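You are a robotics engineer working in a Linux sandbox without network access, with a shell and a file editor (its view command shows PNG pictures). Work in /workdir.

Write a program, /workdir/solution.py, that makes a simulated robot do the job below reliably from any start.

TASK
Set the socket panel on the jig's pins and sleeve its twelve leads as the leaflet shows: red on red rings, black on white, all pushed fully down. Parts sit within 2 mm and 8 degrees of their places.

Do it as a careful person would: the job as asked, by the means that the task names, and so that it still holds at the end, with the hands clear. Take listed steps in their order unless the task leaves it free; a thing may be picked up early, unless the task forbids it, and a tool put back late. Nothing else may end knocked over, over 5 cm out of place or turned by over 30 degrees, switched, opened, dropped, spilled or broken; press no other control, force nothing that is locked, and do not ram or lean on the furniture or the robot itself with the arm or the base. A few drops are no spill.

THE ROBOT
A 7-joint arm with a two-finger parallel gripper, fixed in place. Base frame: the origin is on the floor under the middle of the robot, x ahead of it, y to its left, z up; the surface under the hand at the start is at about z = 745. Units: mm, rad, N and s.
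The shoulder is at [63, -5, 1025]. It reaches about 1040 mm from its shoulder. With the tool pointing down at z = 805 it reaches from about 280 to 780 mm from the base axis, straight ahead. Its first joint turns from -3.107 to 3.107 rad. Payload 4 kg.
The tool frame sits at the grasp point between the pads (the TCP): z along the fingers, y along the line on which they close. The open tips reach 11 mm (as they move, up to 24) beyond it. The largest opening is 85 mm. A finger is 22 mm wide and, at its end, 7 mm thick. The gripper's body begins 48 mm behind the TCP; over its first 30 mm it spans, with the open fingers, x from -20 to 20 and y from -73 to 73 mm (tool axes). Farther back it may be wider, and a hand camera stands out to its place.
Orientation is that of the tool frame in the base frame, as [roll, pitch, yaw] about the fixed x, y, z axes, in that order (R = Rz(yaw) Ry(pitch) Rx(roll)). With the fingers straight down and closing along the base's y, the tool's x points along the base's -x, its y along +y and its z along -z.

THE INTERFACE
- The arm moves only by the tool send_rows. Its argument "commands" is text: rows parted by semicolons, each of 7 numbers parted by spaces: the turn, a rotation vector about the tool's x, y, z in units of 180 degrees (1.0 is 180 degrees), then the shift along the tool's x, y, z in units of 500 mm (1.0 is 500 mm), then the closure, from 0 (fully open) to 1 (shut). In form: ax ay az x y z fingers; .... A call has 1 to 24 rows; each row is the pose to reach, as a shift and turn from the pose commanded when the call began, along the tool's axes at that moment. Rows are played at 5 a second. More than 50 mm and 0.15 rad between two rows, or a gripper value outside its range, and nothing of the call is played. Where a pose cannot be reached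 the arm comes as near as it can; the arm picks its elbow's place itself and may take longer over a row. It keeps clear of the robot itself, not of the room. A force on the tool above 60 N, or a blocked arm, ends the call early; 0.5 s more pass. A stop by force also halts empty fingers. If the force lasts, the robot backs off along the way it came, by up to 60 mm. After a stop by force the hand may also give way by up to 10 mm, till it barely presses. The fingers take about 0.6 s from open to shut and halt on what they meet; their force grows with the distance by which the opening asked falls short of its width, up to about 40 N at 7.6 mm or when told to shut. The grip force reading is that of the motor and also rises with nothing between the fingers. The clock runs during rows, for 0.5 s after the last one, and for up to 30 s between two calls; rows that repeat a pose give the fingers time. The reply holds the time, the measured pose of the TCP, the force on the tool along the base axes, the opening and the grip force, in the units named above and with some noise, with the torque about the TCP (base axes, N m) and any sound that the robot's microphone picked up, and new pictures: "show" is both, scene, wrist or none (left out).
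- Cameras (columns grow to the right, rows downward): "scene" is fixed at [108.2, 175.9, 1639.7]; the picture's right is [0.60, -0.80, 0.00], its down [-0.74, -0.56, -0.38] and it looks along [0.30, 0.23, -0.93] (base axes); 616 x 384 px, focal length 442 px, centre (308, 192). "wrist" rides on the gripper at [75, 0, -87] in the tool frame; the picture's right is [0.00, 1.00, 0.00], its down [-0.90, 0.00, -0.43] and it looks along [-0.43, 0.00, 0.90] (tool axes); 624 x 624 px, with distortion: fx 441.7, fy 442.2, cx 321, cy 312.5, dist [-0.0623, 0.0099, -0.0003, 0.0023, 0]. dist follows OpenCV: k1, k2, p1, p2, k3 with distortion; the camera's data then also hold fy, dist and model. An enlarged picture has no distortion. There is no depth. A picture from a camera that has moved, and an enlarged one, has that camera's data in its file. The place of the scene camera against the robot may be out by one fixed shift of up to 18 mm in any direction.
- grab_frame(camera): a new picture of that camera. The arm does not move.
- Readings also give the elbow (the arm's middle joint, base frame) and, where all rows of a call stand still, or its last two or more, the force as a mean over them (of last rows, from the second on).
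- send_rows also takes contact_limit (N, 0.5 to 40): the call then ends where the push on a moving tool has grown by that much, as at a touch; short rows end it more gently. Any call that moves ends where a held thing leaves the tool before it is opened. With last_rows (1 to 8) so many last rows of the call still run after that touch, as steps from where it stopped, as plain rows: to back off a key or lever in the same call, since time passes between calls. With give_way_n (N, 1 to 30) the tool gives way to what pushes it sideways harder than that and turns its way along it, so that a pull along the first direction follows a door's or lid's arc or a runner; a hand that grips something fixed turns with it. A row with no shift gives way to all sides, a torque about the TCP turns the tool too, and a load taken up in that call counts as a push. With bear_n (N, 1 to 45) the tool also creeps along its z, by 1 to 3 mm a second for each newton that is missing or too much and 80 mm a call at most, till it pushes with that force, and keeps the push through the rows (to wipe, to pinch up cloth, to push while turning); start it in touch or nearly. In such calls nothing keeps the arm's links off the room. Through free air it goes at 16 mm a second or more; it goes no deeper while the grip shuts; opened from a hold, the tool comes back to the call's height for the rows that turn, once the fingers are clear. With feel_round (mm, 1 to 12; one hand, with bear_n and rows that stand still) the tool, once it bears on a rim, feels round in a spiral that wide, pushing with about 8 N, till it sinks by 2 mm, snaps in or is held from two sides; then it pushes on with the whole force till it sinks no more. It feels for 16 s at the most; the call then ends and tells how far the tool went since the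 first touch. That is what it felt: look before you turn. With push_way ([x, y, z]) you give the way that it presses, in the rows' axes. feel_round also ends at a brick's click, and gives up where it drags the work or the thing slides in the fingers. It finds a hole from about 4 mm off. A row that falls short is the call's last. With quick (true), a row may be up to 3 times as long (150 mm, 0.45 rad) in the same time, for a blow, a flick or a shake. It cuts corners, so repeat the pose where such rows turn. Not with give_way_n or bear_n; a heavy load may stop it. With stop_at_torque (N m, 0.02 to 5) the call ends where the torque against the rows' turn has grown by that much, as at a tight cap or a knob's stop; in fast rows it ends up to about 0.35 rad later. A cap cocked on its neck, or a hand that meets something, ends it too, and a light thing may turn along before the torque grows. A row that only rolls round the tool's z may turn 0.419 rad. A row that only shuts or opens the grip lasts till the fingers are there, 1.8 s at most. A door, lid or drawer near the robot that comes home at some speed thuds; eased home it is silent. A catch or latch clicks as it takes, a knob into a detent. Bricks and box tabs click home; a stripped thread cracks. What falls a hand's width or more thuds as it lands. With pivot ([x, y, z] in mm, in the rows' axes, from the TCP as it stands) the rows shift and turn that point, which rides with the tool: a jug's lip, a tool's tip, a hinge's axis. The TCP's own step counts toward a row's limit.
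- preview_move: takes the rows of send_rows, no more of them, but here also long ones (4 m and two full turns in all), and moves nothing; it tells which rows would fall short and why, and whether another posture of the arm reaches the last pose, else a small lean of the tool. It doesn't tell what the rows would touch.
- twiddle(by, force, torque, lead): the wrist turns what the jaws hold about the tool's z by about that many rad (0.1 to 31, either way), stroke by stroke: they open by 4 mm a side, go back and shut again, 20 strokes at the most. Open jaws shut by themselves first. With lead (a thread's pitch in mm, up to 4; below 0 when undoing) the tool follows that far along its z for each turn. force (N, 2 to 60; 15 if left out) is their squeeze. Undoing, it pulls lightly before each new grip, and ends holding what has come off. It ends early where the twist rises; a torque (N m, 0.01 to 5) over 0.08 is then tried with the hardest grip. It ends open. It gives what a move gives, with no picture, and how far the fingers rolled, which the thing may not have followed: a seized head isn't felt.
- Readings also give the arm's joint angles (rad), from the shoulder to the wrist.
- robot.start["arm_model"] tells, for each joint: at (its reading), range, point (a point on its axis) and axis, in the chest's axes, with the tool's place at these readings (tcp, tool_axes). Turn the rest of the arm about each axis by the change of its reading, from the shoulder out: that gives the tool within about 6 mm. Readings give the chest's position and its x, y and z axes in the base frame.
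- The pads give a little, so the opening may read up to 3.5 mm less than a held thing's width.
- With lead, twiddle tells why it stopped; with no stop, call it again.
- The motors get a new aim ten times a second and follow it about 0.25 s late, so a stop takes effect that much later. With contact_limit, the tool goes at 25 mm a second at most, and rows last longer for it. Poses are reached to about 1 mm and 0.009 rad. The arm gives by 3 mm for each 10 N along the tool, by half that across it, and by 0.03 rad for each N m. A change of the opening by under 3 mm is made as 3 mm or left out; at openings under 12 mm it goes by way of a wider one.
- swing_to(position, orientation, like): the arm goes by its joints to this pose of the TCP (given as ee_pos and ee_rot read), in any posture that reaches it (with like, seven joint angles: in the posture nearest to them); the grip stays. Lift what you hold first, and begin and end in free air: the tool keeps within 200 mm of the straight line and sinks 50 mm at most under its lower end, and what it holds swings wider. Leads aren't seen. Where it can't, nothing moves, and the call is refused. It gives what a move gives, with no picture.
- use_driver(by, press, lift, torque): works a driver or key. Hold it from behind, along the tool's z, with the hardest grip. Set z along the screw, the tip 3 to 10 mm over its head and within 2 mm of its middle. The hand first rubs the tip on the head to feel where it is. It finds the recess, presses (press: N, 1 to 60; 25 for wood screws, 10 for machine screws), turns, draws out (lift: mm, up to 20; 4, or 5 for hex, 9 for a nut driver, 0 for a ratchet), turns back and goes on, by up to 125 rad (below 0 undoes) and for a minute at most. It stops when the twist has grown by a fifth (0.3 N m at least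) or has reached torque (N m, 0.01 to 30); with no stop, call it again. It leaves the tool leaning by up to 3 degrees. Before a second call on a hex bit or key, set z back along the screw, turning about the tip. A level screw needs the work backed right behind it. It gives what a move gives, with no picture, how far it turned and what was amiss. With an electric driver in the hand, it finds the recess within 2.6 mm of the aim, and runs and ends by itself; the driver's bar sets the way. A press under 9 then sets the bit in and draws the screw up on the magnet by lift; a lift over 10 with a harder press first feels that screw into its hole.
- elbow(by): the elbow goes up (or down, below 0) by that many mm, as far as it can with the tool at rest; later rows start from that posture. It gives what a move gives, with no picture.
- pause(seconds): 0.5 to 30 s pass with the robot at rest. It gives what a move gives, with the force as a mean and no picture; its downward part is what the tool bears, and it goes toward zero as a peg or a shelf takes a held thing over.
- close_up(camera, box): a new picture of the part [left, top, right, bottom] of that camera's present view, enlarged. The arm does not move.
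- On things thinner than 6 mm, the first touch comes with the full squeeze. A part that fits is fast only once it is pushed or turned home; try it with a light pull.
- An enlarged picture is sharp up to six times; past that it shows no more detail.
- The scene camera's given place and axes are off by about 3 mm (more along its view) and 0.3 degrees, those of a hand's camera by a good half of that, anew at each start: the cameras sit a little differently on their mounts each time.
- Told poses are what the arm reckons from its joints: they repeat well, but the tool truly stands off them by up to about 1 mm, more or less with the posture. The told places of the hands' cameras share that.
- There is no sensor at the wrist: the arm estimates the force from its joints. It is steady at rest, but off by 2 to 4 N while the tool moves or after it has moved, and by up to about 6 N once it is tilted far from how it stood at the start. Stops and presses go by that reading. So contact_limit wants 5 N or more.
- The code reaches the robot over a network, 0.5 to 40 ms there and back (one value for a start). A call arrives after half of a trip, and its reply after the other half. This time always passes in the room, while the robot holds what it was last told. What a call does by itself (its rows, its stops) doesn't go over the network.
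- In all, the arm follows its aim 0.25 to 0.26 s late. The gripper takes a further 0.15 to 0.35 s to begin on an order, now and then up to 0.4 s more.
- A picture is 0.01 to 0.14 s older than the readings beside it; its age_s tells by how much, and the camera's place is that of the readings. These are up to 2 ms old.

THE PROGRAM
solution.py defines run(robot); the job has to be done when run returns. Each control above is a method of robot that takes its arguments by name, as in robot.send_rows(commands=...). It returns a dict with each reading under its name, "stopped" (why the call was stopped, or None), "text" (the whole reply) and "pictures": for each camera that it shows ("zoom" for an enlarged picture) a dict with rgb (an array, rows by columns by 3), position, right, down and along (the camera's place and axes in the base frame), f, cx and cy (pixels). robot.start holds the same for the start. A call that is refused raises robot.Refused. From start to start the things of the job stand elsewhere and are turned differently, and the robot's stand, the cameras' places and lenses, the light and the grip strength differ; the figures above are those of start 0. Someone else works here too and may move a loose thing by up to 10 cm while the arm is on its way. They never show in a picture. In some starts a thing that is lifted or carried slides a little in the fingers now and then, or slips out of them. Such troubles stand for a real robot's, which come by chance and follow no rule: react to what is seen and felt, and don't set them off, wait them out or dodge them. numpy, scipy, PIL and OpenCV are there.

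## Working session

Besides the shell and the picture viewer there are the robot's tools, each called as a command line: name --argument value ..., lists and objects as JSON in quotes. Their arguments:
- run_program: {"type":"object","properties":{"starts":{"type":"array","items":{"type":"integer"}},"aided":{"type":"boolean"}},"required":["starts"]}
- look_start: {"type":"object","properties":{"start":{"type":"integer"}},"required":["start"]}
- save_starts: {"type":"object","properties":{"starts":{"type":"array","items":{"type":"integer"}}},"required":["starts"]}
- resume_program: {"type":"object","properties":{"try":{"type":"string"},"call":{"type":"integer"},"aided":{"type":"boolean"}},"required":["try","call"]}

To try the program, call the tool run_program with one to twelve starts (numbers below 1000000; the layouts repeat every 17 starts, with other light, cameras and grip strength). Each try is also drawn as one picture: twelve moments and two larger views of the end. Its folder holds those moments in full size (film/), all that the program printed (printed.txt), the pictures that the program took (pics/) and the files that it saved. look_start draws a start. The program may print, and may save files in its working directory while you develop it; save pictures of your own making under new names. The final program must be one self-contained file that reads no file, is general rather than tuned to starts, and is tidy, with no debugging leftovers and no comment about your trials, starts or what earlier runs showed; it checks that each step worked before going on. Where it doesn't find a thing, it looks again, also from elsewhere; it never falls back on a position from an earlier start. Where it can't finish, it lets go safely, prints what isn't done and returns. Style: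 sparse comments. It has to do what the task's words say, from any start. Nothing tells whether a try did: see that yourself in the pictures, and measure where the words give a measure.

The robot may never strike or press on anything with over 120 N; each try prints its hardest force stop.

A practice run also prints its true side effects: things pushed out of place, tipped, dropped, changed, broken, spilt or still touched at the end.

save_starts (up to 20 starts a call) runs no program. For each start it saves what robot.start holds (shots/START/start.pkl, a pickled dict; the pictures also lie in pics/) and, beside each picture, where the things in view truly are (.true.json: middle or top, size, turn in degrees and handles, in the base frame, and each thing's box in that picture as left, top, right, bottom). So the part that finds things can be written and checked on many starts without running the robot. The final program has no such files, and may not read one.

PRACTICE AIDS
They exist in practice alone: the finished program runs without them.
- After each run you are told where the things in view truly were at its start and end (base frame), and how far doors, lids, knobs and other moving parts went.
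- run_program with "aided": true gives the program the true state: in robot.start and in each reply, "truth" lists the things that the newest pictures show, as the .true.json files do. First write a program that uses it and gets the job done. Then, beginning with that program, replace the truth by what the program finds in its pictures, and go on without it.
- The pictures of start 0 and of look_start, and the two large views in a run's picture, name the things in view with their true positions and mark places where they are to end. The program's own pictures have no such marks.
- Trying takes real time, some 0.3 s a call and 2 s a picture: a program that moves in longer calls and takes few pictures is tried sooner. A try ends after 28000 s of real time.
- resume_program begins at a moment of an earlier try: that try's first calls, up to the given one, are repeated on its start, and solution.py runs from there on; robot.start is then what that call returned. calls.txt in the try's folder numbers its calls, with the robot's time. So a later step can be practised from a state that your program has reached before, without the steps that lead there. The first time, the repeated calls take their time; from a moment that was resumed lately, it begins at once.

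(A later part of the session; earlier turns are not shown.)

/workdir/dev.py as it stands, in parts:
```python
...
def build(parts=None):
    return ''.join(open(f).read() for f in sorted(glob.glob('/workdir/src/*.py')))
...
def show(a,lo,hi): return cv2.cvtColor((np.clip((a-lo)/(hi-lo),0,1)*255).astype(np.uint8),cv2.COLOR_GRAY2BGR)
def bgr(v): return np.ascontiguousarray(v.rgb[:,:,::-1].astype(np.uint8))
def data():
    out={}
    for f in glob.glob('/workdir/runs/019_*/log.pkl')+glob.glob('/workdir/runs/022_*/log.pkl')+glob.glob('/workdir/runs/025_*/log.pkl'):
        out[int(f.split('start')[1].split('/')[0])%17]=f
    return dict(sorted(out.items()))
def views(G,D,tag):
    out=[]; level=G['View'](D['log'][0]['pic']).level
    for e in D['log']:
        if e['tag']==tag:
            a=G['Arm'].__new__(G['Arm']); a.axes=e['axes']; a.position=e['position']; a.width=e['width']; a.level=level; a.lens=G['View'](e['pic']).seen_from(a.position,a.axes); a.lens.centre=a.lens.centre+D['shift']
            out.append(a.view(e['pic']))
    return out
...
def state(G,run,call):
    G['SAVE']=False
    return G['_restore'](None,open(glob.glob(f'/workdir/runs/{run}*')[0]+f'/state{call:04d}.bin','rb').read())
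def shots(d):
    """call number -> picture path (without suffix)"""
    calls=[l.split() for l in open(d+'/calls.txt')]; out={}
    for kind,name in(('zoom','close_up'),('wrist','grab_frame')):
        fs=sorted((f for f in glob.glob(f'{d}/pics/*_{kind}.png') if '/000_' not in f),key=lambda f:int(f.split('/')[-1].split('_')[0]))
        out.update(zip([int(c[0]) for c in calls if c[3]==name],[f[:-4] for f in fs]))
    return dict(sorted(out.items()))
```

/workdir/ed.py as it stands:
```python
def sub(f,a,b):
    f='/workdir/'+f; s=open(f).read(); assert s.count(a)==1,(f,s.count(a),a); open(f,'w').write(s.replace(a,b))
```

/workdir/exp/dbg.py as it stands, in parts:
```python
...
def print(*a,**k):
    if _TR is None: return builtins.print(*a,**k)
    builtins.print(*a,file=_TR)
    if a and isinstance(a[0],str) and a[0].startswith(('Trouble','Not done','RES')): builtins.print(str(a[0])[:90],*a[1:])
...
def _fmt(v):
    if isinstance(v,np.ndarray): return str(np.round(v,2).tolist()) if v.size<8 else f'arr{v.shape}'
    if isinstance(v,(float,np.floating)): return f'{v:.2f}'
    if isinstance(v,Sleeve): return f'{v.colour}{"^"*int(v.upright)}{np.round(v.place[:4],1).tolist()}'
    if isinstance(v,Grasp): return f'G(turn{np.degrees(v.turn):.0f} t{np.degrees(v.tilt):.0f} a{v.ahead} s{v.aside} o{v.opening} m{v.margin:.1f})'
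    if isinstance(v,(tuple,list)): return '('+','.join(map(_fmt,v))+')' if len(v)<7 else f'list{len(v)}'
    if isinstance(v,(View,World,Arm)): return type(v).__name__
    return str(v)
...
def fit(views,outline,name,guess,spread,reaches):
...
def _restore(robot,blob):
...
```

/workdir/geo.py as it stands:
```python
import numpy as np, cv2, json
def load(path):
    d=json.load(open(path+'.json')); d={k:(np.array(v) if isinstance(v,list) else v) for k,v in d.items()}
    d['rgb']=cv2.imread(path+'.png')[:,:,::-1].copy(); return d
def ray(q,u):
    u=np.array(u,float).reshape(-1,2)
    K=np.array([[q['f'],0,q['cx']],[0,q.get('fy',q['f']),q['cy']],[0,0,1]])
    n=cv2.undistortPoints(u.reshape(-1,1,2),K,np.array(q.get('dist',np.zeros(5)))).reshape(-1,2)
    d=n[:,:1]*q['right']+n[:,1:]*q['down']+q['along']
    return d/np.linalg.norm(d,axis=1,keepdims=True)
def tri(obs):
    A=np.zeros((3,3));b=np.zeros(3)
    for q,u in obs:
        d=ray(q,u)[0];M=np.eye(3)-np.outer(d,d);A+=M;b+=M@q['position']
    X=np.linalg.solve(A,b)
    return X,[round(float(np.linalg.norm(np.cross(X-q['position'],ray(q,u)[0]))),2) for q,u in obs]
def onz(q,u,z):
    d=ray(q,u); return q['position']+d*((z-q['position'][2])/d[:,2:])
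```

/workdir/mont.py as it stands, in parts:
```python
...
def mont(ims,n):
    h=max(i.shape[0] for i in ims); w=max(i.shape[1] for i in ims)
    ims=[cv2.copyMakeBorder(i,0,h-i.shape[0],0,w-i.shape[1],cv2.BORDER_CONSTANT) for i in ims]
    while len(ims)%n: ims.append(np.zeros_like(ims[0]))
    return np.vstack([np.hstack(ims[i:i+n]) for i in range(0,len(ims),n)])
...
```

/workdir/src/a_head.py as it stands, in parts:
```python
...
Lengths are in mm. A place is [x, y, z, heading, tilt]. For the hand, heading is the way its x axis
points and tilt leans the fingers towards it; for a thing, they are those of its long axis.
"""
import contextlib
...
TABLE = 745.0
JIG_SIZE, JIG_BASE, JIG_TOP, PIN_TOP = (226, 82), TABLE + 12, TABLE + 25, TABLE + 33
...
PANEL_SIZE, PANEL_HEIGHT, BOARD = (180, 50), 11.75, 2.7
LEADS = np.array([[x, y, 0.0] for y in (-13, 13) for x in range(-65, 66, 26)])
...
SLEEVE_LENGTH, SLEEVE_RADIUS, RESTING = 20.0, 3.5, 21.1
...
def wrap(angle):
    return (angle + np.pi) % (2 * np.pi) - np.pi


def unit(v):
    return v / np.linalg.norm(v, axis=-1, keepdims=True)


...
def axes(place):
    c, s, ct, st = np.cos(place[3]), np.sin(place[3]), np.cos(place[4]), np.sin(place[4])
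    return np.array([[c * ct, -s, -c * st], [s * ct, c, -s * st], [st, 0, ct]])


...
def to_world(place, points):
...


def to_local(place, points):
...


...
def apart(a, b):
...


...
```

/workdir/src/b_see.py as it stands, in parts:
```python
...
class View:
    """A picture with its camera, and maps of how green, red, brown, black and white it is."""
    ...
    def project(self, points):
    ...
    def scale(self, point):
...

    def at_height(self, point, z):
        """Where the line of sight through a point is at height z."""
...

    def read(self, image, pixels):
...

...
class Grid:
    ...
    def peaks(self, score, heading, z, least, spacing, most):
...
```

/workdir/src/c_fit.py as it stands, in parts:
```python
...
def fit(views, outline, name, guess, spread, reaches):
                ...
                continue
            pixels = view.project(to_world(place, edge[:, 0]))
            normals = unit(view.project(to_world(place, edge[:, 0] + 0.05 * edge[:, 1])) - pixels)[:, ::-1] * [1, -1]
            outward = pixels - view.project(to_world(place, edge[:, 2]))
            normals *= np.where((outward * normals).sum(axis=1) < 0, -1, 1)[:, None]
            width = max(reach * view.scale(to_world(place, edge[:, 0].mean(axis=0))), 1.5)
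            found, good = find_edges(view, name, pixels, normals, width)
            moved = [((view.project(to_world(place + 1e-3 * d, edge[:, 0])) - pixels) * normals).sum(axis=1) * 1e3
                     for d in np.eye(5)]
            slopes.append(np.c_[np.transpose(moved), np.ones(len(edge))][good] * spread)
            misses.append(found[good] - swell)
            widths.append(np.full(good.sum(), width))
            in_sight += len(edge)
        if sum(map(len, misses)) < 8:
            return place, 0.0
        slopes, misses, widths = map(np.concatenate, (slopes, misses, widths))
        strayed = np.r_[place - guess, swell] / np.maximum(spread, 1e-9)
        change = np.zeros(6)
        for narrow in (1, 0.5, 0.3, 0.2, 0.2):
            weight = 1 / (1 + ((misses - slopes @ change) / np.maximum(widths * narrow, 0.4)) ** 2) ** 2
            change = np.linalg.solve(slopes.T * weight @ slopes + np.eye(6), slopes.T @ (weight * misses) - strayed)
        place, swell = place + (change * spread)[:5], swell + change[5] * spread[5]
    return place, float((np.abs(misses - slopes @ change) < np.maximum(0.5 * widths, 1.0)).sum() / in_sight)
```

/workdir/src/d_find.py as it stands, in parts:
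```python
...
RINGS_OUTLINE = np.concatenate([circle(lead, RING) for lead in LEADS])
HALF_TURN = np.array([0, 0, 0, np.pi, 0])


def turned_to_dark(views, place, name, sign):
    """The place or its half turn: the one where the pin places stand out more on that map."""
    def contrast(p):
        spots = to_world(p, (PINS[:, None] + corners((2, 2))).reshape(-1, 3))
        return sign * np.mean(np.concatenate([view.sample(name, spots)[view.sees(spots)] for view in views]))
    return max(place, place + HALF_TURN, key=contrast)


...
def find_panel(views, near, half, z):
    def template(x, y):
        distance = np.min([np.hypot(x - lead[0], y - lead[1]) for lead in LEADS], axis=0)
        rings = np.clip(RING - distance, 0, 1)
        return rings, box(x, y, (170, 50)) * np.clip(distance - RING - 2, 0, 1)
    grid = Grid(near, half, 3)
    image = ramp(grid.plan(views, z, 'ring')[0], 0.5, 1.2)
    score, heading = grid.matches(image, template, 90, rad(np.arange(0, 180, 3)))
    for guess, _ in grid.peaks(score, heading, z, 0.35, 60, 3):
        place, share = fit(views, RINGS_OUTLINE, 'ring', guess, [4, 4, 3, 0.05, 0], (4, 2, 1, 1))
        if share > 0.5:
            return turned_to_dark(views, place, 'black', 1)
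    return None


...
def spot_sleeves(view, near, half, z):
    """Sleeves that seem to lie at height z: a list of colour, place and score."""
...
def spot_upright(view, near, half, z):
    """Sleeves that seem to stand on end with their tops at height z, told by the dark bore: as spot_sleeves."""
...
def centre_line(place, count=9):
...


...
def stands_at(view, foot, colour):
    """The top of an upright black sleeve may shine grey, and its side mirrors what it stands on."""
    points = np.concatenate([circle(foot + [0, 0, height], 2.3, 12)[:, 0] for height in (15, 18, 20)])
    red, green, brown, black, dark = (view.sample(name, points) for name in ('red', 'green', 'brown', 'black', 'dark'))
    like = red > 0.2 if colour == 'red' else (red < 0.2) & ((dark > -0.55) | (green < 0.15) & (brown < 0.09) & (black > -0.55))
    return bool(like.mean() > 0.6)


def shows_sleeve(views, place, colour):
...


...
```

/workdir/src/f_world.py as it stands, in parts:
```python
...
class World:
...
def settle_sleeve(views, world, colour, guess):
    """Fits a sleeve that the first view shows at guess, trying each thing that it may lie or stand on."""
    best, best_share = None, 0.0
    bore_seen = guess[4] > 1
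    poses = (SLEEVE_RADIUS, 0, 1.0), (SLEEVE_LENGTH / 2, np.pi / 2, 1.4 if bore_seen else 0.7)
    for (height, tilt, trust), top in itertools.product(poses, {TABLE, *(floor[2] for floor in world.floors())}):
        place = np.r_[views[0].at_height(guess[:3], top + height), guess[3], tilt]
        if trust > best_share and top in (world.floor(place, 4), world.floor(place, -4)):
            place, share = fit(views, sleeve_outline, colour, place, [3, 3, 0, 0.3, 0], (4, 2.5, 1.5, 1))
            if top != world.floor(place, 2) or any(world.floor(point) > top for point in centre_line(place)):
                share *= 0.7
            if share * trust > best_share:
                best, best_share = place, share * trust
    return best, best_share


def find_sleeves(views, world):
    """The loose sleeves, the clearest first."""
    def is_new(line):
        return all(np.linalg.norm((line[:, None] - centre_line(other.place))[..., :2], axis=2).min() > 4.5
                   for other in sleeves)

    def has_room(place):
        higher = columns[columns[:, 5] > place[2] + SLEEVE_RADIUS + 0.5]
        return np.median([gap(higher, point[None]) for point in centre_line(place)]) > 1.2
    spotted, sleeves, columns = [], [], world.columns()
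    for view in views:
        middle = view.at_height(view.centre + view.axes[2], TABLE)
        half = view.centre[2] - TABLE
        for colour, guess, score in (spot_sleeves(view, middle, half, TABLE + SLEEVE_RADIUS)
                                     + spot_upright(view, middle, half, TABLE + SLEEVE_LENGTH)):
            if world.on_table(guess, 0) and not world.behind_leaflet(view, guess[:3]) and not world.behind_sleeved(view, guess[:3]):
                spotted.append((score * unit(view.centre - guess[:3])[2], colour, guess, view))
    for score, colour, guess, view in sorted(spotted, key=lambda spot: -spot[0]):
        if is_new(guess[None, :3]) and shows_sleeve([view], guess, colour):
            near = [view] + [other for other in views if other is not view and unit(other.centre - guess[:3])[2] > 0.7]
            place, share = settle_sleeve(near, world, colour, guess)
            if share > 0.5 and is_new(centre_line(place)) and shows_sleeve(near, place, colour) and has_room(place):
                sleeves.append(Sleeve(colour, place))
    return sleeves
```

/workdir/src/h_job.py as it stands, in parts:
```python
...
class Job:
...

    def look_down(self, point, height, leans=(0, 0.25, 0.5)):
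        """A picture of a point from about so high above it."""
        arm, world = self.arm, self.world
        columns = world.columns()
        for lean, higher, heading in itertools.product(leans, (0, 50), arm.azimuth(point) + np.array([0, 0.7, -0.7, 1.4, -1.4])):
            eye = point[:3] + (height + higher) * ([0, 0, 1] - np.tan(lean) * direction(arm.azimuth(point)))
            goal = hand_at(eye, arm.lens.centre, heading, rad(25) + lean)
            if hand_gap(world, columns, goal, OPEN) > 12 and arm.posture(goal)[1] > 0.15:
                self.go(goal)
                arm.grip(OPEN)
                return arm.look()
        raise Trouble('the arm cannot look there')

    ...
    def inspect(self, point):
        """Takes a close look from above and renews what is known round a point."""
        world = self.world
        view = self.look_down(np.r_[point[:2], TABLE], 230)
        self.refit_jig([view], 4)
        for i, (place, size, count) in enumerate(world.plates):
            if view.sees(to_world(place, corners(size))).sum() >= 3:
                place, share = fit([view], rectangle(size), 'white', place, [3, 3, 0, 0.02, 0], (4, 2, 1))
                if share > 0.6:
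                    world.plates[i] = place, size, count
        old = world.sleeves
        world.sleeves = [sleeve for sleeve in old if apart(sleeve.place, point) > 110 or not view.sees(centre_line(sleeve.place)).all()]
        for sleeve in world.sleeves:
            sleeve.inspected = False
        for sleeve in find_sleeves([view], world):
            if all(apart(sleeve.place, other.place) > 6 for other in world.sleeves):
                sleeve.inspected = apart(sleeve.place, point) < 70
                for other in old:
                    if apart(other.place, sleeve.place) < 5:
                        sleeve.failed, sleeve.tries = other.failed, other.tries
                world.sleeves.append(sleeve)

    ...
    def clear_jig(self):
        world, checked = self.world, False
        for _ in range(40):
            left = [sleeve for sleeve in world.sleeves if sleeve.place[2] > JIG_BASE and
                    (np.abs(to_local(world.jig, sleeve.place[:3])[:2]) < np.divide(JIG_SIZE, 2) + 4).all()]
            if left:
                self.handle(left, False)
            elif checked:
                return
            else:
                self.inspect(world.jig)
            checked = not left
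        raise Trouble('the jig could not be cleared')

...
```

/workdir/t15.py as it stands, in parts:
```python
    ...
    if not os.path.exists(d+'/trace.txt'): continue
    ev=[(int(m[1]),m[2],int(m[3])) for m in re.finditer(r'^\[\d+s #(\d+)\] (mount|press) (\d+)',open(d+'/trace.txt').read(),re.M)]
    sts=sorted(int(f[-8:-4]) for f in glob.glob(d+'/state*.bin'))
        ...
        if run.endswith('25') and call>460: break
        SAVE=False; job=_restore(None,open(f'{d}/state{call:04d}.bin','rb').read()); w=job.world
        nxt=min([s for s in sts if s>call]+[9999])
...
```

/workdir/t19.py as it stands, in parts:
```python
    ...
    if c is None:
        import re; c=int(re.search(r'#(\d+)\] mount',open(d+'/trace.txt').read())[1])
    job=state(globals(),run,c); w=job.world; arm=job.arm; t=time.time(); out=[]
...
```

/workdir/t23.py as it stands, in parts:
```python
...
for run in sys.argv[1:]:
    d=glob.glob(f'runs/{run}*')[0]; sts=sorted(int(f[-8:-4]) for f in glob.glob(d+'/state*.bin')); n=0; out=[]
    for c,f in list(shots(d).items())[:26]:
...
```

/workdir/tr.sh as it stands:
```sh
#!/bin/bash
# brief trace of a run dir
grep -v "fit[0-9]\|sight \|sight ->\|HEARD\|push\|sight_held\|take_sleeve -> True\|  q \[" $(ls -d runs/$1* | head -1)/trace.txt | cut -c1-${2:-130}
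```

```bash
cd /workdir && cat mont.py; python mont.py /tmp/fps.png 5 1.5 /tmp/fp_*.png; cat t7.py
```

```text
import sys,cv2,numpy as np
def mont(ims,n):
    h=max(i.shape[0] for i in ims); w=max(i.shape[1] for i in ims)
    ims=[cv2.copyMakeBorder(i,0,h-i.shape[0],0,w-i.shape[1],cv2.BORDER_CONSTANT) for i in ims]
    while len(ims)%n: ims.append(np.zeros_like(ims[0]))
    return np.vstack([np.hstack(ims[i:i+n]) for i in range(0,len(ims),n)])
if __name__=='__main__':
    out,n,sc=sys.argv[1],int(sys.argv[2]),float(sys.argv[3])
    ims=[]
    for f in sys.argv[4:]:
        m=cv2.imread(f)
        if sc!=1: m=cv2.resize(m,None,fx=sc,fy=sc,interpolation=cv2.INTER_AREA if sc<1 else cv2.INTER_CUBIC)
        cv2.putText(m,f.split('/')[-1][:-4],(3,14),0,0.5,(0,255,255),1); ims.append(m)
    cv2.imwrite(out,mont(ims,n))
from dev import *
src=build().replace('sleeves.append(Sleeve(colour, place))','sleeves.append(Sleeve(colour, place)); sleeves[-1].score=(round(score,2),round(share,2))')
exec(src)
W={}
for k,f in data().items():
    if len(sys.argv)>1 and str(k) not in sys.argv[1:]: continue
    D=pickle.load(open(f,'rb')); V=views(globals(),D,'survey'); t0=time.time()
    w=World(); w.jig=fit(V,JIG_OUTLINE,'white',D['jig'],[5,5,0,.05,0],(3,1.5,1))[0]; w.jig[2]=JIG_TOP
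    c=f'/tmp/w{k}.pkl'
    if os.path.exists(c): w.panel,w.leaflet,w.plates=pickle.load(open(c,'rb'))
    else:
        w.panel=find_panel(V,w.jig,420,TABLE+PANEL_HEIGHT); w.panel[2]=TABLE+PANEL_HEIGHT; w.leaflet=find_leaflet(V); w.plates=find_plates(V,w.jig); pickle.dump((w.panel,w.leaflet,w.plates),open(c,'wb'))
    t0=time.time(); w.map_clutter(V); t1=time.time(); w.sleeves=find_sleeves(V,w); t2=time.time()
    T=[t for t in D['truth'] if 'sleeve' in t['name']]; used=set(); errs=[]; out=[]
    for s in w.sleeves:
        d=[apart(s.place,t['centre']) for t in T]; i=int(np.argmin(d))
        if d[i]<6 and s.colour in T[i]['name'] and i not in used:
            used.add(i); errs.append((d[i],abs(s.place[2]-T[i]['centre'][2]),*s.score))
            if d[i]>2.5 or errs[-1][1]>2: out.append(('off',s.colour,np.round(s.place[:3]-T[i]['centre'],1).tolist(),s.score))
        else: out.append(('false',s.colour,np.round(to_local(w.jig,s.place[:3])).tolist(),s.score))
    for i,t in enumerate(T):
        if i not in used: out.append(('MISS',t['name'][5:10],np.round(to_local(w.jig,t['centre'])).tolist()))
    e=np.array(errs); print(k,len(used),'/',len(T),'max',e[:,0].max().round(1),'min score',e[:,2:].min(0),f'{t1-t0:.1f}s {t2-t1:.1f}s',str(out).replace('np.float64',''))
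    pickle.dump(dict(jig=w.jig,panel=w.panel,leaflet=w.leaflet,plates=w.plates,sleeves=[(s.colour,s.place) for s in w.sleeves],to_clutter=w.to_clutter,to_edge=w.to_edge),open(f'/tmp/world{k}.pkl','wb'))
```

View /tmp/fps.png

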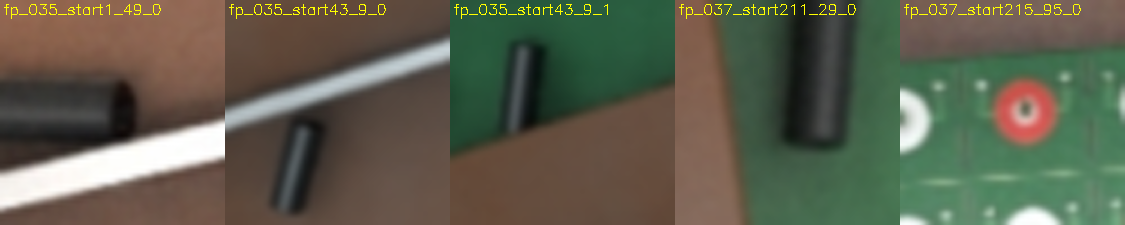

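```bash
cd /workdir && python t22.py 2>&1 | cut -c1-200; cat > t24.py <<'E'
from dev import *
exec(build()+open('exp/dbg.py').read()); P=builtins.print
d='runs/041_start208'; job=state(globals(),'041_start208',168); w=job.world; out=[]
for p,fs in ((np.r_[to_world(w.jig,[40,-120,0])[:2],755],sorted(glob.glob(d+'/pics/*_wrist.png'))[-8:]),):
  for f in fs:
    v=View(load(f[:-4]),job.arm.level); u=v.project(p)
    if v.scale(p)>0 and 40<u.min() and u.max()<584:
        im=cv2.resize(cv2.getRectSubPix(bgr(v),(50,50),(float(u[0]),float(u[1]))),None,fx=4,fy=4,interpolation=cv2.INTER_CUBIC)
        m=cv2.resize(cv2.getRectSubPix(show(v.maps['black'],-1.5,1.5),(50,50),(float(u[0]),float(u[1]))),None,fx=4,fy=4,interpolation=cv2.INTER_CUBIC)
        out.append(np.vstack([im,m]))
cv2.imwrite('/tmp/o.png',mont(out,8))
E
python t24.py
```

```text
319 30 [] []
322 13 [('black', 0.31, True, 1.28)] ['black^[366.0, 333.3, 755.0, 0.0]']
326 38 [] []
329 1 [('black', 0.55, True, 0.35)] []
332 12 [('black', 0.59, True, 0.6)] ['black^[367.3, 332.2, 755.0, 0.0]']
335 18 [('black', 0.5, True, 1.38)] ['black^[367.6, 333.1, 755.0, 0.0]']
339 26 [('black', 0.45, True, 1.24)] ['black^[365.4, 334.1, 755.0, 0.0]']
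342 1 [('black', 0.48, True, 0.57)] []
254 24 [('red', 0.13, True, 1.4)] ['red^[462.7, 197.7, 755.0, 0.3]']
257 1 [('red', 0.28, True, 1.4)] ['red^[459.9, 198.6, 755.0, -0.0]']
272 18 [] []
276 18 [] []
295 18 [('red', 0.26, True, 1.33)] ['red^[459.6, 198.0, 755.0, 1.3]']
```

View /tmp/o.png

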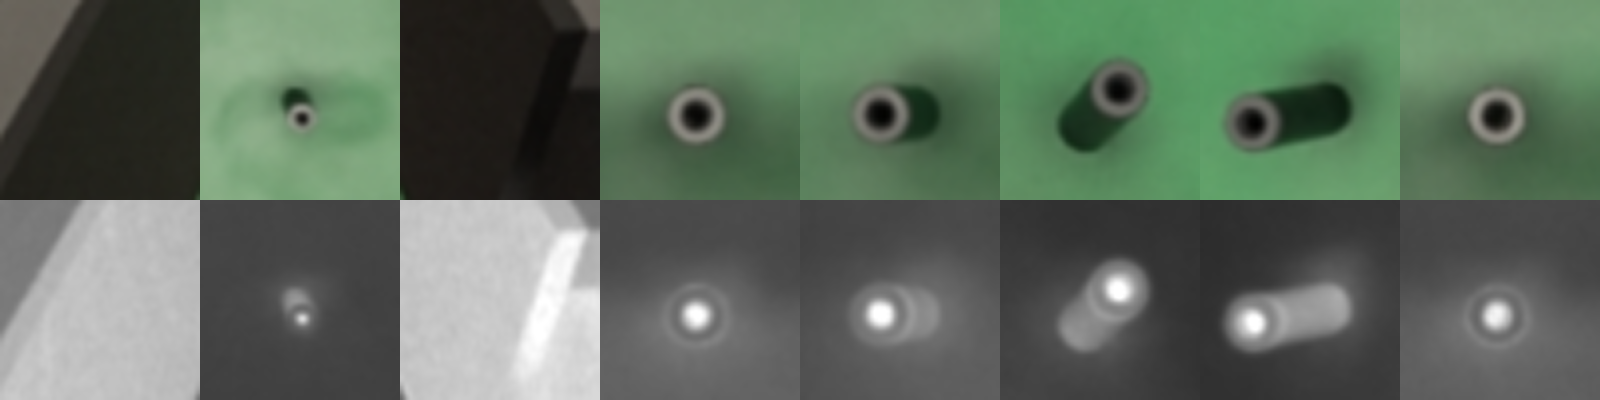

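```bash
cd /workdir && python - <<'E'
from ed import sub
sub('src/f_world.py','''    def has_room(place):
''','''    def is_own_bore(view, place):
        top = place[:3] + [0, 0, SLEEVE_LENGTH / 2]
        return place[4] < 1 or all(apart(view.at_height(top, other.place[2]), other.place) > 13 for other in sleeves)

    def has_room(place):
''')
sub('src/f_world.py','''            if share > 0.5 and is_new(centre_line(place)) and shows_sleeve(near, place, colour) and has_room(place):
''','''            if (share > 0.5 and is_new(centre_line(place)) and is_own_bore(view, place)
                    and shows_sleeve(near, place, colour) and has_room(place)):
''')
sub('src/h_job.py','''        """Takes a close look from above and renews what is known round a point."""
        world = self.world
        view = self.look_down(np.r_[point[:2], TABLE], 230)
''','''        """Takes a close look from above, or aslant at a standing sleeve, and renews what is known round a point."""
        world = self.world
        aslant = any(sleeve.upright and apart(sleeve.place, point) < 10 for sleeve in world.sleeves)
        view = self.look_down(np.r_[point[:2], TABLE], 230, (0.35, 0.5) if aslant else (0, 0.25, 0.5))
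''')
sub('src/h_job.py','''    def look_down(self, point, height, leans=(0, 0.25, 0.5)):''','''    def look_down(self, point, height, leans=(0, 0.25, 0.5)):''')
sub('src/h_job.py','''if sleeve.place[2] > JIG_BASE and
''','''if sleeve.place[2] > JIG_BASE and sleeve.tries < 8 and
''')
E
(python t23.py 035_start1 035_start43 037_start211 > /tmp/a.txt 2>&1 &) ; python t7.py 2>&1 | cut -c1-220; cat /tmp/a.txt
```

```text
0 12 / 12 max 1.6 min score [0.88 0.79] 0.5s 6.3s []
1 12 / 12 max 3.7 min score [0.89 0.6 ] 0.3s 5.8s [('off', 'black', [1.1, 2.3, -0.5], ((1.2), 0.92)), ('off', 'black', [0.3, 3.0, -0.5], ((1.17), 0.84)), ('off', 'red', [1.3, 3.5, 0.5], ((0.98), 0.62))]
2 12 / 12 max 2.2 min score [0.68 0.62] 0.3s 5.6s [('false', 'black', [246.0, -229.0, -22.0], ((0.28), 0.82))]
3 12 / 12 max 3.5 min score [0.87 0.86] 0.4s 8.6s [('off', 'black', [-2.9, -0.4, -0.5], ((1.47), 0.9)), ('off', 'black', [-2.6, -2.4, -0.5], ((1.41), 0.99)), ('off', 'black', [-2.2, -1.2, 0.5], ((1.16), 0.88)), ('off', '
4 12 / 12 max 2.2 min score [0.37 0.74] 0.4s 7.7s []
5 12 / 12 max 2.9 min score [0.64 0.6 ] 0.5s 7.6s [('off', 'black', [1.8, -2.1, -0.5], ((1.07), 0.71)), ('off', 'red', [1.5, -2.5, -0.5], ((0.92), 0.86)), ('false', 'black', [204.0, -72.0, -10.0], ((0.43), 0.52))]
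6 12 / 12 max 2.1 min score [0.75 0.59] 0.4s 9.1s []
7 12 / 12 max 2.2 min score [0.73 0.64] 0.4s 8.5s []
8 12 / 12 max 1.8 min score [0.89 0.73] 0.4s 8.4s []
10 12 / 12 max 2.4 min score [0.89 0.63] 0.4s 9.7s []
11 12 / 12 max 1.1 min score [0.85 0.56] 0.5s 8.8s []
12 12 / 12 max 2.1 min score [0.86 0.75] 0.4s 7.3s []
13 12 / 12 max 4.4 min score [0.67 0.51] 0.4s 6.5s [('off', 'black', [-2.1, 1.9, -0.5], ((1.04), 0.51)), ('off', 'red', [0.4, 2.8, -0.5], ((0.89), 0.95)), ('off', 'black', [-2.8, 3.4, -0.5], ((0.89), 0.9)), ('off', 'blac
14 12 / 12 max 1.8 min score [0.88 0.73] 0.3s 7.3s [('false', 'black', [249.0, -225.0, -22.0], ((0.43), 0.67))]
15 12 / 12 max 2.4 min score [0.87 0.51] 0.4s 7.6s []
16 12 / 12 max 1.3 min score [0.64 0.77] 0.4s 7.4s [('false', 'black', [-162.0, -222.0, -22.0], ((0.42), 0.58))]
035_start1 12 []
035_start43 10 [(9, 'black', [33.0, -7.0, -3.0])]
037_start211 8 []
```

```bash
cd /workdir && cat > t25.py <<'E'
# stands_at share on stored mount/press pictures
from dev import *
import re
exec(build().replace("return bool(like.mean() > 0.6)","return float(like.mean())")+open('exp/dbg.py').read())
rows=[]
for run in sys.argv[1:]:
    d=glob.glob(f'runs/{run}*')[0]
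    if not os.path.exists(d+'/trace.txt'): continue
    ev=[(int(m[1]),m[2],int(m[3])) for m in re.finditer(r'^\[\d+s #(\d+)\] (mount|press) (\d+)',open(d+'/trace.txt').read(),re.M)]
    sts=sorted(int(f[-8:-4]) for f in glob.glob(d+'/state*.bin'))
    zs=[(c,f+'.png') for c,f in shots(d).items() if 'zoom' in f]
    for call,kind,idx in ev:
        if run.endswith('25') and call>460: break
        SAVE=False; job=_restore(None,open(f'{d}/state{call:04d}.bin','rb').read()); w=job.world
        nxt=min([s for s in sts if s>call]+[9999])
        mine=[f for c,f in zs if call<c<=nxt]
        if kind=='mount' and len(mine)<3 or not mine: continue
        use=[(mine[1],False),(mine[-1],True)] if kind=='mount' else [(mine[0],True)]
        for f,has in use:
            v=View(load(f[:-4]),job.arm.level)
            p,s=fit([v],RINGS_OUTLINE,'ring',w.panel*[1,1,1,1,0],[3,3,0,0.003,0],(4.5,2.5,1))
            lead=to_world(p,LEADS)[idx]
            rows.append((run,call,kind,idx,job.colours[idx],has,stands_at(v,lead,job.colours[idx])))
for col in('red','black'):
  for kind,has in(('mount',False),('mount',True),('press',True)):
    a=sorted((round(r[6],2),r[0][-5:],r[1]) for r in rows if r[4]==col and r[2]==kind and r[5]==has); builtins.print(col,kind,has,len(a),a[:3] if has else a[-3:])
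E
python t25.py 034_start16 035_start0 035_start1 035_start2 035_start3 035_start43 035_start25 037_start211 037_start218
```

```text
red mount False 32 [(0.0, 'tart3', 83), (0.0, 'tart3', 111), (0.0, 'tart3', 157)]
red mount True 32 [(0.97, 'rt218', 174), (0.97, 'rt218', 201), (1.0, 'art25', 99)]
red press True 32 [(0.94, 'art43', 235), (0.97, 'art25', 189), (0.97, 'art25', 201)]
black mount False 62 [(0.11, 'rt218', 456), (1.0, 'art25', 358), (1.0, 'art25', 426)]
black mount True 62 [(0.94, 'tart2', 410), (0.97, 'rt211', 334), (0.97, 'tart1', 381)]
black press True 56 [(0.94, 'tart1', 555), (0.97, 'art43', 536), (0.97, 'art43', 547)]
```

```bash
cd /workdir && cat > t26.py <<'E'
from dev import *
exec(build()+open('exp/dbg.py').read()); P=builtins.print
run='035_start43'; d='runs/'+run; sts=sorted(int(f[-8:-4]) for f in glob.glob(d+'/state*.bin'))
job=state(globals(),run,[s for s in sts if s>=9][0]); w=job.world
v=View(load(shots(d)[9]),job.arm.level); p=to_world(w.jig,[33,-7,-3])
P(np.degrees(np.arccos(unit(v.centre-p)[2])),v.centre)
for col,g,s in spot_sleeves(v,p,60,748.5)+spot_upright(v,p,60,765):
    pl,sh=settle_sleeve([v],w,col,g)
    P(col,_fmt(to_local(w.jig,g[:3])),g[4],round(s,2),shows_sleeve([v],g,col),pl is not None and (_fmt(to_local(w.jig,pl[:3])),pl[4],shows_sleeve([v],pl,col)),sh)
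P([_fmt(to_local(w.jig,s.place[:3])) for s in w.sleeves])
E
python t26.py
```

```text
29.60349816046761 [ 560.   269.6 1188.1]
black [-24.28, -30.32, -21.5] 0.0 0.92 True ('[-21.21, -29.66, -9.5]', np.float64(0.0), np.True_) 1.0
black [10.72, -14.42, -21.5] 0.0 0.91 True ('[16.6, -15.8, -9.5]', np.float64(0.0), np.True_) 0.65625
black [-20.04, -28.2, -21.5] 0.0 0.69 True ('[-14.71, -29.55, -3.0]', np.float64(1.5707963267948966), True) 0.6171052631578947
black [12.85, -10.18, -21.5] 0.0 0.67 True ('[18.39, -13.58, -9.5]', np.float64(0.0), np.True_) 0.46875
black [17.09, -8.06, -21.5] 0.0 0.56 True ('[22.86, -8.35, -9.5]', np.float64(0.0), np.True_) 0.3541666666666667
black [8.6, -18.66, -21.5] 0.0 0.53 True ('[16.39, -16.18, -9.5]', np.float64(0.0), np.True_) 0.6875
black [-28.52, -28.2, -21.5] 0.0 0.49 True ('[-21.24, -29.64, -9.5]', np.float64(0.0), np.True_) 1.0
black [117.85, -7.02, -21.5] 0.0 0.46 False ('[115.97, -3.91, -21.5]', np.float64(0.0), np.False_) 0.3469387755102041
black [11.79, -4.87, -21.5] 0.0 0.43 True ('[19.85, -5.88, -9.5]', np.float64(0.0), np.True_) 0.3645833333333333
black [113.61, -9.14, -21.5] 0.0 0.39 False ('[113.0, -9.52, -21.5]', np.float64(0.0), np.False_) 0.24285714285714283
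black [-16.86, -33.5, -21.5] 0.0 0.39 False ('[-8.68, -35.02, -9.5]', np.float64(0.0), np.False_) 0.2978723404255319
black [4.36, -20.78, -21.5] 0.0 0.38 True ('[7.7, -22.38, -9.5]', np.float64(0.0), np.False_) 0.20652173913043478
black [113.61, -2.78, -21.5] 0.0 0.34 False ('[113.01, -0.91, -21.5]', np.float64(0.0), np.False_) 0.22142857142857142
black [-17.92, -23.96, -21.5] 0.0 0.34 False ('[-8.64, -29.53, -3.0]', np.float64(1.5707963267948966), True) 0.33157894736842103
black [-32.77, -26.07, -21.5] 0.0 0.33 True ('[-18.38, -29.77, -3.0]', np.float64(1.5707963267948966), True) 0.5526315789473684
black [-8.37, -29.26, -15.0] 1.5707963267948966 0.25 True ('[0.27, -29.39, -3.0]', np.float64(1.5707963267948966), False) 0.5486486486486486
black [81.36, -13.38, -15.0] 1.5707963267948966 0.2 False ('[87.7, -13.95, -3.0]', np.float64(1.5707963267948966), False) 0.4117647058823529
black [26.0, -8.91, -15.0] 1.5707963267948966 0.15 True ('[32.69, -7.28, -3.0]', np.float64(1.5707963267948966), True) 0.6805555555555555
black [3.1, 42.01, -15.0] 1.5707963267948966 0.12 True ('[11.08, 40.23, -3.0]', np.float64(1.5707963267948966), True) 0.5108108108108108
['[-20.48, -27.3, -9.5]', '[68.64, 56.65, -21.5]', '[-58.5, -83.86, -21.5]', '[296.43, 43.97, -21.5]', '[120.97, -81.24, -21.5]', '[-337.17, 67.17, -21.5]', '[16.5, -13.48, -9.5]', '[-7.19, 53.19, -21.5]', '[-116.68, 83.14, -21.5]', '[-37.71, 63.29, -21.5]', '[-140.44, -122.81, -21.5]', '[-76.89, 63.57, -21.5]']
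```

```bash
cd /workdir && python - <<'E'
from ed import sub
sub('src/f_world.py','''    bore_seen = guess[4] > 1
    poses = (SLEEVE_RADIUS, 0, 1.0), (SLEEVE_LENGTH / 2, np.pi / 2, 1.4 if bore_seen else 0.7)
''','''    poses = (SLEEVE_RADIUS, 0, float(guess[4] < 1)), (SLEEVE_LENGTH / 2, np.pi / 2, 0.72)
''')
sub('src/f_world.py','other.place) > 13 for','other.place) > 15 for')
E
python t22.py 2>&1 | cut -c1-200; python t23.py 035_start43; cat exp/loop.txt; ls runs | tail -12
```

```text
319 30 [] []
322 13 [('black', 0.31, True, 0.66)] ['black^[366.0, 333.3, 755.0, 0.0]']
326 38 [] []
329 1 [('black', 0.55, True, 0.18)] []
332 12 [('black', 0.59, True, 0.31)] []
335 18 [('black', 0.5, True, 0.71)] ['black^[367.6, 333.1, 755.0, 0.0]']
339 26 [('black', 0.45, True, 0.64)] ['black^[365.4, 334.1, 755.0, 0.0]']
342 1 [('black', 0.48, True, 0.29)] []
254 24 [('red', 0.13, True, 0.72)] ['red^[462.7, 197.7, 755.0, 0.3]']
257 1 [('red', 0.28, True, 0.72)] ['red^[459.9, 198.6, 755.0, -0.0]']
272 18 [] []
276 18 [] []
295 18 [('red', 0.26, True, 0.69)] ['red^[459.6, 198.0, 755.0, 1.3]']
035_start43 10 []
for _ in range(N):
    try:
        job.stand_clear(); job.work(); break
    except Trouble as t:
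        print(f'Trouble: {t}')
        if 'test drop' not in str(t): bad+=1
        if bad>=BAD: break
job.report()
035_start43
036_start25
037_start208
037_start210
037_start211
037_start215
037_start217
037_start218
038_start210
039_start210
040_start210
041_start208
```

```bash
cd /workdir && grep -l "left the tool" runs/03[457]*/trace.txt; for r in 037_start215 037_start217 037_start210; do echo == $r; ./tr.sh $r 150 | grep -n -B6 -A8 "take_panel" | head -40; done
```

```text
runs/037_start208/trace.txt
runs/037_start215/trace.txt
== 037_start215
2-[6s #3] survey
3-[14s #9] take_sleeve red[547.3, 488.8, 760.5, 0.6] G(turn0 t0 a7 s0 o16.0 m4.5)
4- lower -> h 0.05 True off 0.04 0.34 w 15.6
5-[47s #21] lay_down
6- lower -> h 0.45 True off -0.28 0.32 w 7.3
7-[58s #28] inspect [567.83, 447.28, 770.0, 5.5, 0.0]
8:[68s #35] take_panel G(turn0 t0 a0 s0 o64 m5.0)
9- lower -> h -0.50 False off 0.01 -0.14 w 64.5
10:  take_panel -> True w 49.9
11-[82s #44] set_panel G(turn0 t0 a0 s0 o64 m5.0) [567.52, 446.47, 773.24, 5.5, 0.0]
12- lower -> h 9.16 True off -0.14 -0.38 w 0.0
13-  set_panel -> True w 64.5
14-[95s #56] read_rings
15-  read_rings -> list12 w 85.3
16-[103s #63] take_sleeve red[685.2, 246.7, 758.5, 2.5] G(turn0 t-30 a6.5 s0 o16.0 m4.5)
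17- lower -> h -0.08 True off 0.05 -0.58 w 15.6
18-[124s #76] mount 1 red
== 037_start217
== 037_start210
28- [265s #136] inspect [551.11, 429.25, 760.5, 1.4, 0.0]
29-[273s #141] take_sleeve black[551.3, 429.4, 760.5, 1.4] G(turn180 t-30 a6.5 s0 o16.0 m2.8)
30- lower -> h -0.07 True off 0.38 0.26 w 15.7
31-[296s #154] lay_down
32- lower -> h 0.24 True off -0.08 -0.30 w 6.6
33-[307s #161] inspect [531.28, 483.37, 770.0, 5.5, 0.0]
34:[322s #169] take_panel G(turn0 t0 a0 s0 o64 m5.0)
35- [326s #173] survey
36:  take_panel -> False w 85.0
37-[339s #184] inspect [531.19, 482.81, 770.0, 5.5, 0.0]
38:[356s #190] take_panel G(turn180 t0 a0 s0 o64 m5.0)
39- lower -> h -0.60 False off 0.56 -0.02 w 64.0
40:  take_panel -> True w 50.0
41-[370s #199] set_panel G(turn180 t0 a0 s0 o64 m5.0) [531.16, 482.89, 772.76, 5.5, 0.0]
42- lower -> h -0.03 True off 0.03 -0.52 w 50.0
43-  set_panel -> True w 64.8
44-[383s #210] read_rings
45-  read_rings -> list12 w 85.0
46-[391s #217] take_sleeve red[544.5, 348.6, 748.5, 2.6] G(turn0 t-30 a6.5 s0 o16.0 m4.5)
47- lower -> h -0.28 True off 0.13 -0.07 w 15.7
48-[412s #230] mount 1 red
```

```bash
cd /workdir && cp -r src keep/src_041 && python - <<'E'
from ed import sub
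sub('src/a_head.py','''points and tilt leans the fingers towards it; for a thing, they are those of its long axis.
''','''points and tilt leans the fingers towards it; for a thing, they are those of its long axis, and a
sixth number may give its roll about that axis.
''')
sub('src/a_head.py','''    return np.array([[c * ct, -s, -c * st], [s * ct, c, -s * st], [st, 0, ct]])
''','''    turn = np.array([[c * ct, -s, -c * st], [s * ct, c, -s * st], [st, 0, ct]])
    return turn if len(place) == 5 else turn @ Rotation.from_rotvec([place[5], 0, 0]).as_matrix()
''')
sub('src/c_fit.py','for d in np.eye(5)]','for d in np.eye(len(place))]')
sub('src/c_fit.py','change = np.zeros(6)','change = np.zeros(len(spread))')
sub('src/c_fit.py','''            change = np.linalg.solve(slopes.T * weight @ slopes + np.eye(6), slopes.T @ (weight * misses) - strayed)
        place, swell = place + (change * spread)[:5], swell + change[5] * spread[5]
''','''            change = np.linalg.solve(slopes.T * weight @ slopes + np.eye(len(spread)), slopes.T @ (weight * misses) - strayed)
        place, swell = place + (change * spread)[:-1], swell + change[-1] * spread[-1]
''')
sub('src/d_find.py','''HALF_TURN = np.array([0, 0, 0, np.pi, 0])
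''','')
sub('src/d_find.py','''    return max(place, place + HALF_TURN, key=contrast)
''','''    return max(place, np.r_[place[:3], place[3] + np.pi, -place[4:]], key=contrast)
''')
sub('src/d_find.py','''    for guess, _ in grid.peaks(score, heading, z, 0.35, 60, 3):
        place, share = fit(views, RINGS_OUTLINE, 'ring', guess, [4, 4, 3, 0.05, 0], (4, 2, 1, 1))
        if share > 0.5:
            return turned_to_dark(views, place, 'black', 1)
    return None
''','''    for guess, _ in grid.peaks(score, heading, z, 0.3, 60, 3):
        place, share = max((fit(views, RINGS_OUTLINE, 'ring', np.r_[guess, roll], [4, 4, 8, 0.05, 0.1, 0.2], (4, 3, 2, 1, 1))
                            for roll in (0, 0.4, -0.4, 0.8, -0.8)), key=lambda result: result[1])
        if share > 0.5:
            return levelled(turned_to_dark(views, place, 'black', 1))
    return None


def levelled(panel):
    """The panel's place without the errors of sight, if it stands on the table."""
    if panel[2] < TABLE + PANEL_HEIGHT + 3.5 and abs(panel[4]) < 0.04 and abs(panel[5]) < 0.15:
        return np.r_[panel[:2], TABLE + PANEL_HEIGHT, panel[3], 0, 0]
    return panel
''')
E
cat > t27.py <<'E'
from dev import *
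exec(build().replace('return levelled(turned_to_dark(views, place, \'black\', 1))','return turned_to_dark(views, place, \'black\', 1),share'))
np.set_printoptions(precision=2,suppress=True)
for k,f in data().items():
    D=pickle.load(open(f,'rb')); V=views(globals(),D,'survey'); t0=time.time()
    p,s=find_panel(V,D['jig'],450,TABLE+PANEL_HEIGHT+4); o=pickle.load(open(f'/tmp/w{k}.pkl','rb'))[0]
    print(k,p[:3]-o[:3],np.r_[wrap(p[3]-o[3]),p[4:]],round(s,2),round(time.time()-t0,1))
E
python t27.py
```

```text
0 [0.08 0.06 0.49] [0.   0.01 0.01] 0.98 1.6
1 [ 0.13 -0.03  0.8 ] [-0.   -0.02  0.04] 0.92 1.8
2 [-0.07  0.09 -0.61] [ 0.   -0.02  0.02] 0.99 1.7
3 [-0.19 -0.35  0.14] [0.   0.   0.06] 0.97 1.8
4 [ 0.    0.01 -1.84] [ 0.    0.   -0.01] 0.96 1.6
5 [-0.03  0.05  2.77] [ 0.    0.02 -0.  ] 0.66 1.6
6 [-0.01 -0.01  1.56] [-0. -0. -0.] 0.98 1.8
7 [ 0.01  0.   -2.01] [0. 0. 0.] 0.99 1.7
8 [0.   0.02 0.31] [ 0.   -0.   -0.01] 0.98 1.7
10 [ 0.05 -0.01  0.51] [-0.    0.01  0.  ] 0.97 1.6
11 [ 0.12  0.01 -0.22] [-0.   -0.01 -0.01] 0.98 1.7
12 [-0.13 -0.08 -0.06] [ 0.    0.01 -0.01] 0.96 1.7
13 [-0.09 -0.05 -2.81] [-0.    0.01 -0.01] 0.95 1.6
14 [0.   0.1  1.11] [0.   0.02 0.  ] 1.0 1.6
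15 [-0.09 -0.07 -0.85] [-0.   -0.01 -0.  ] 0.99 1.7
16 [-0.   -0.01  1.39] [ 0. -0. -0.] 0.98 1.7
```

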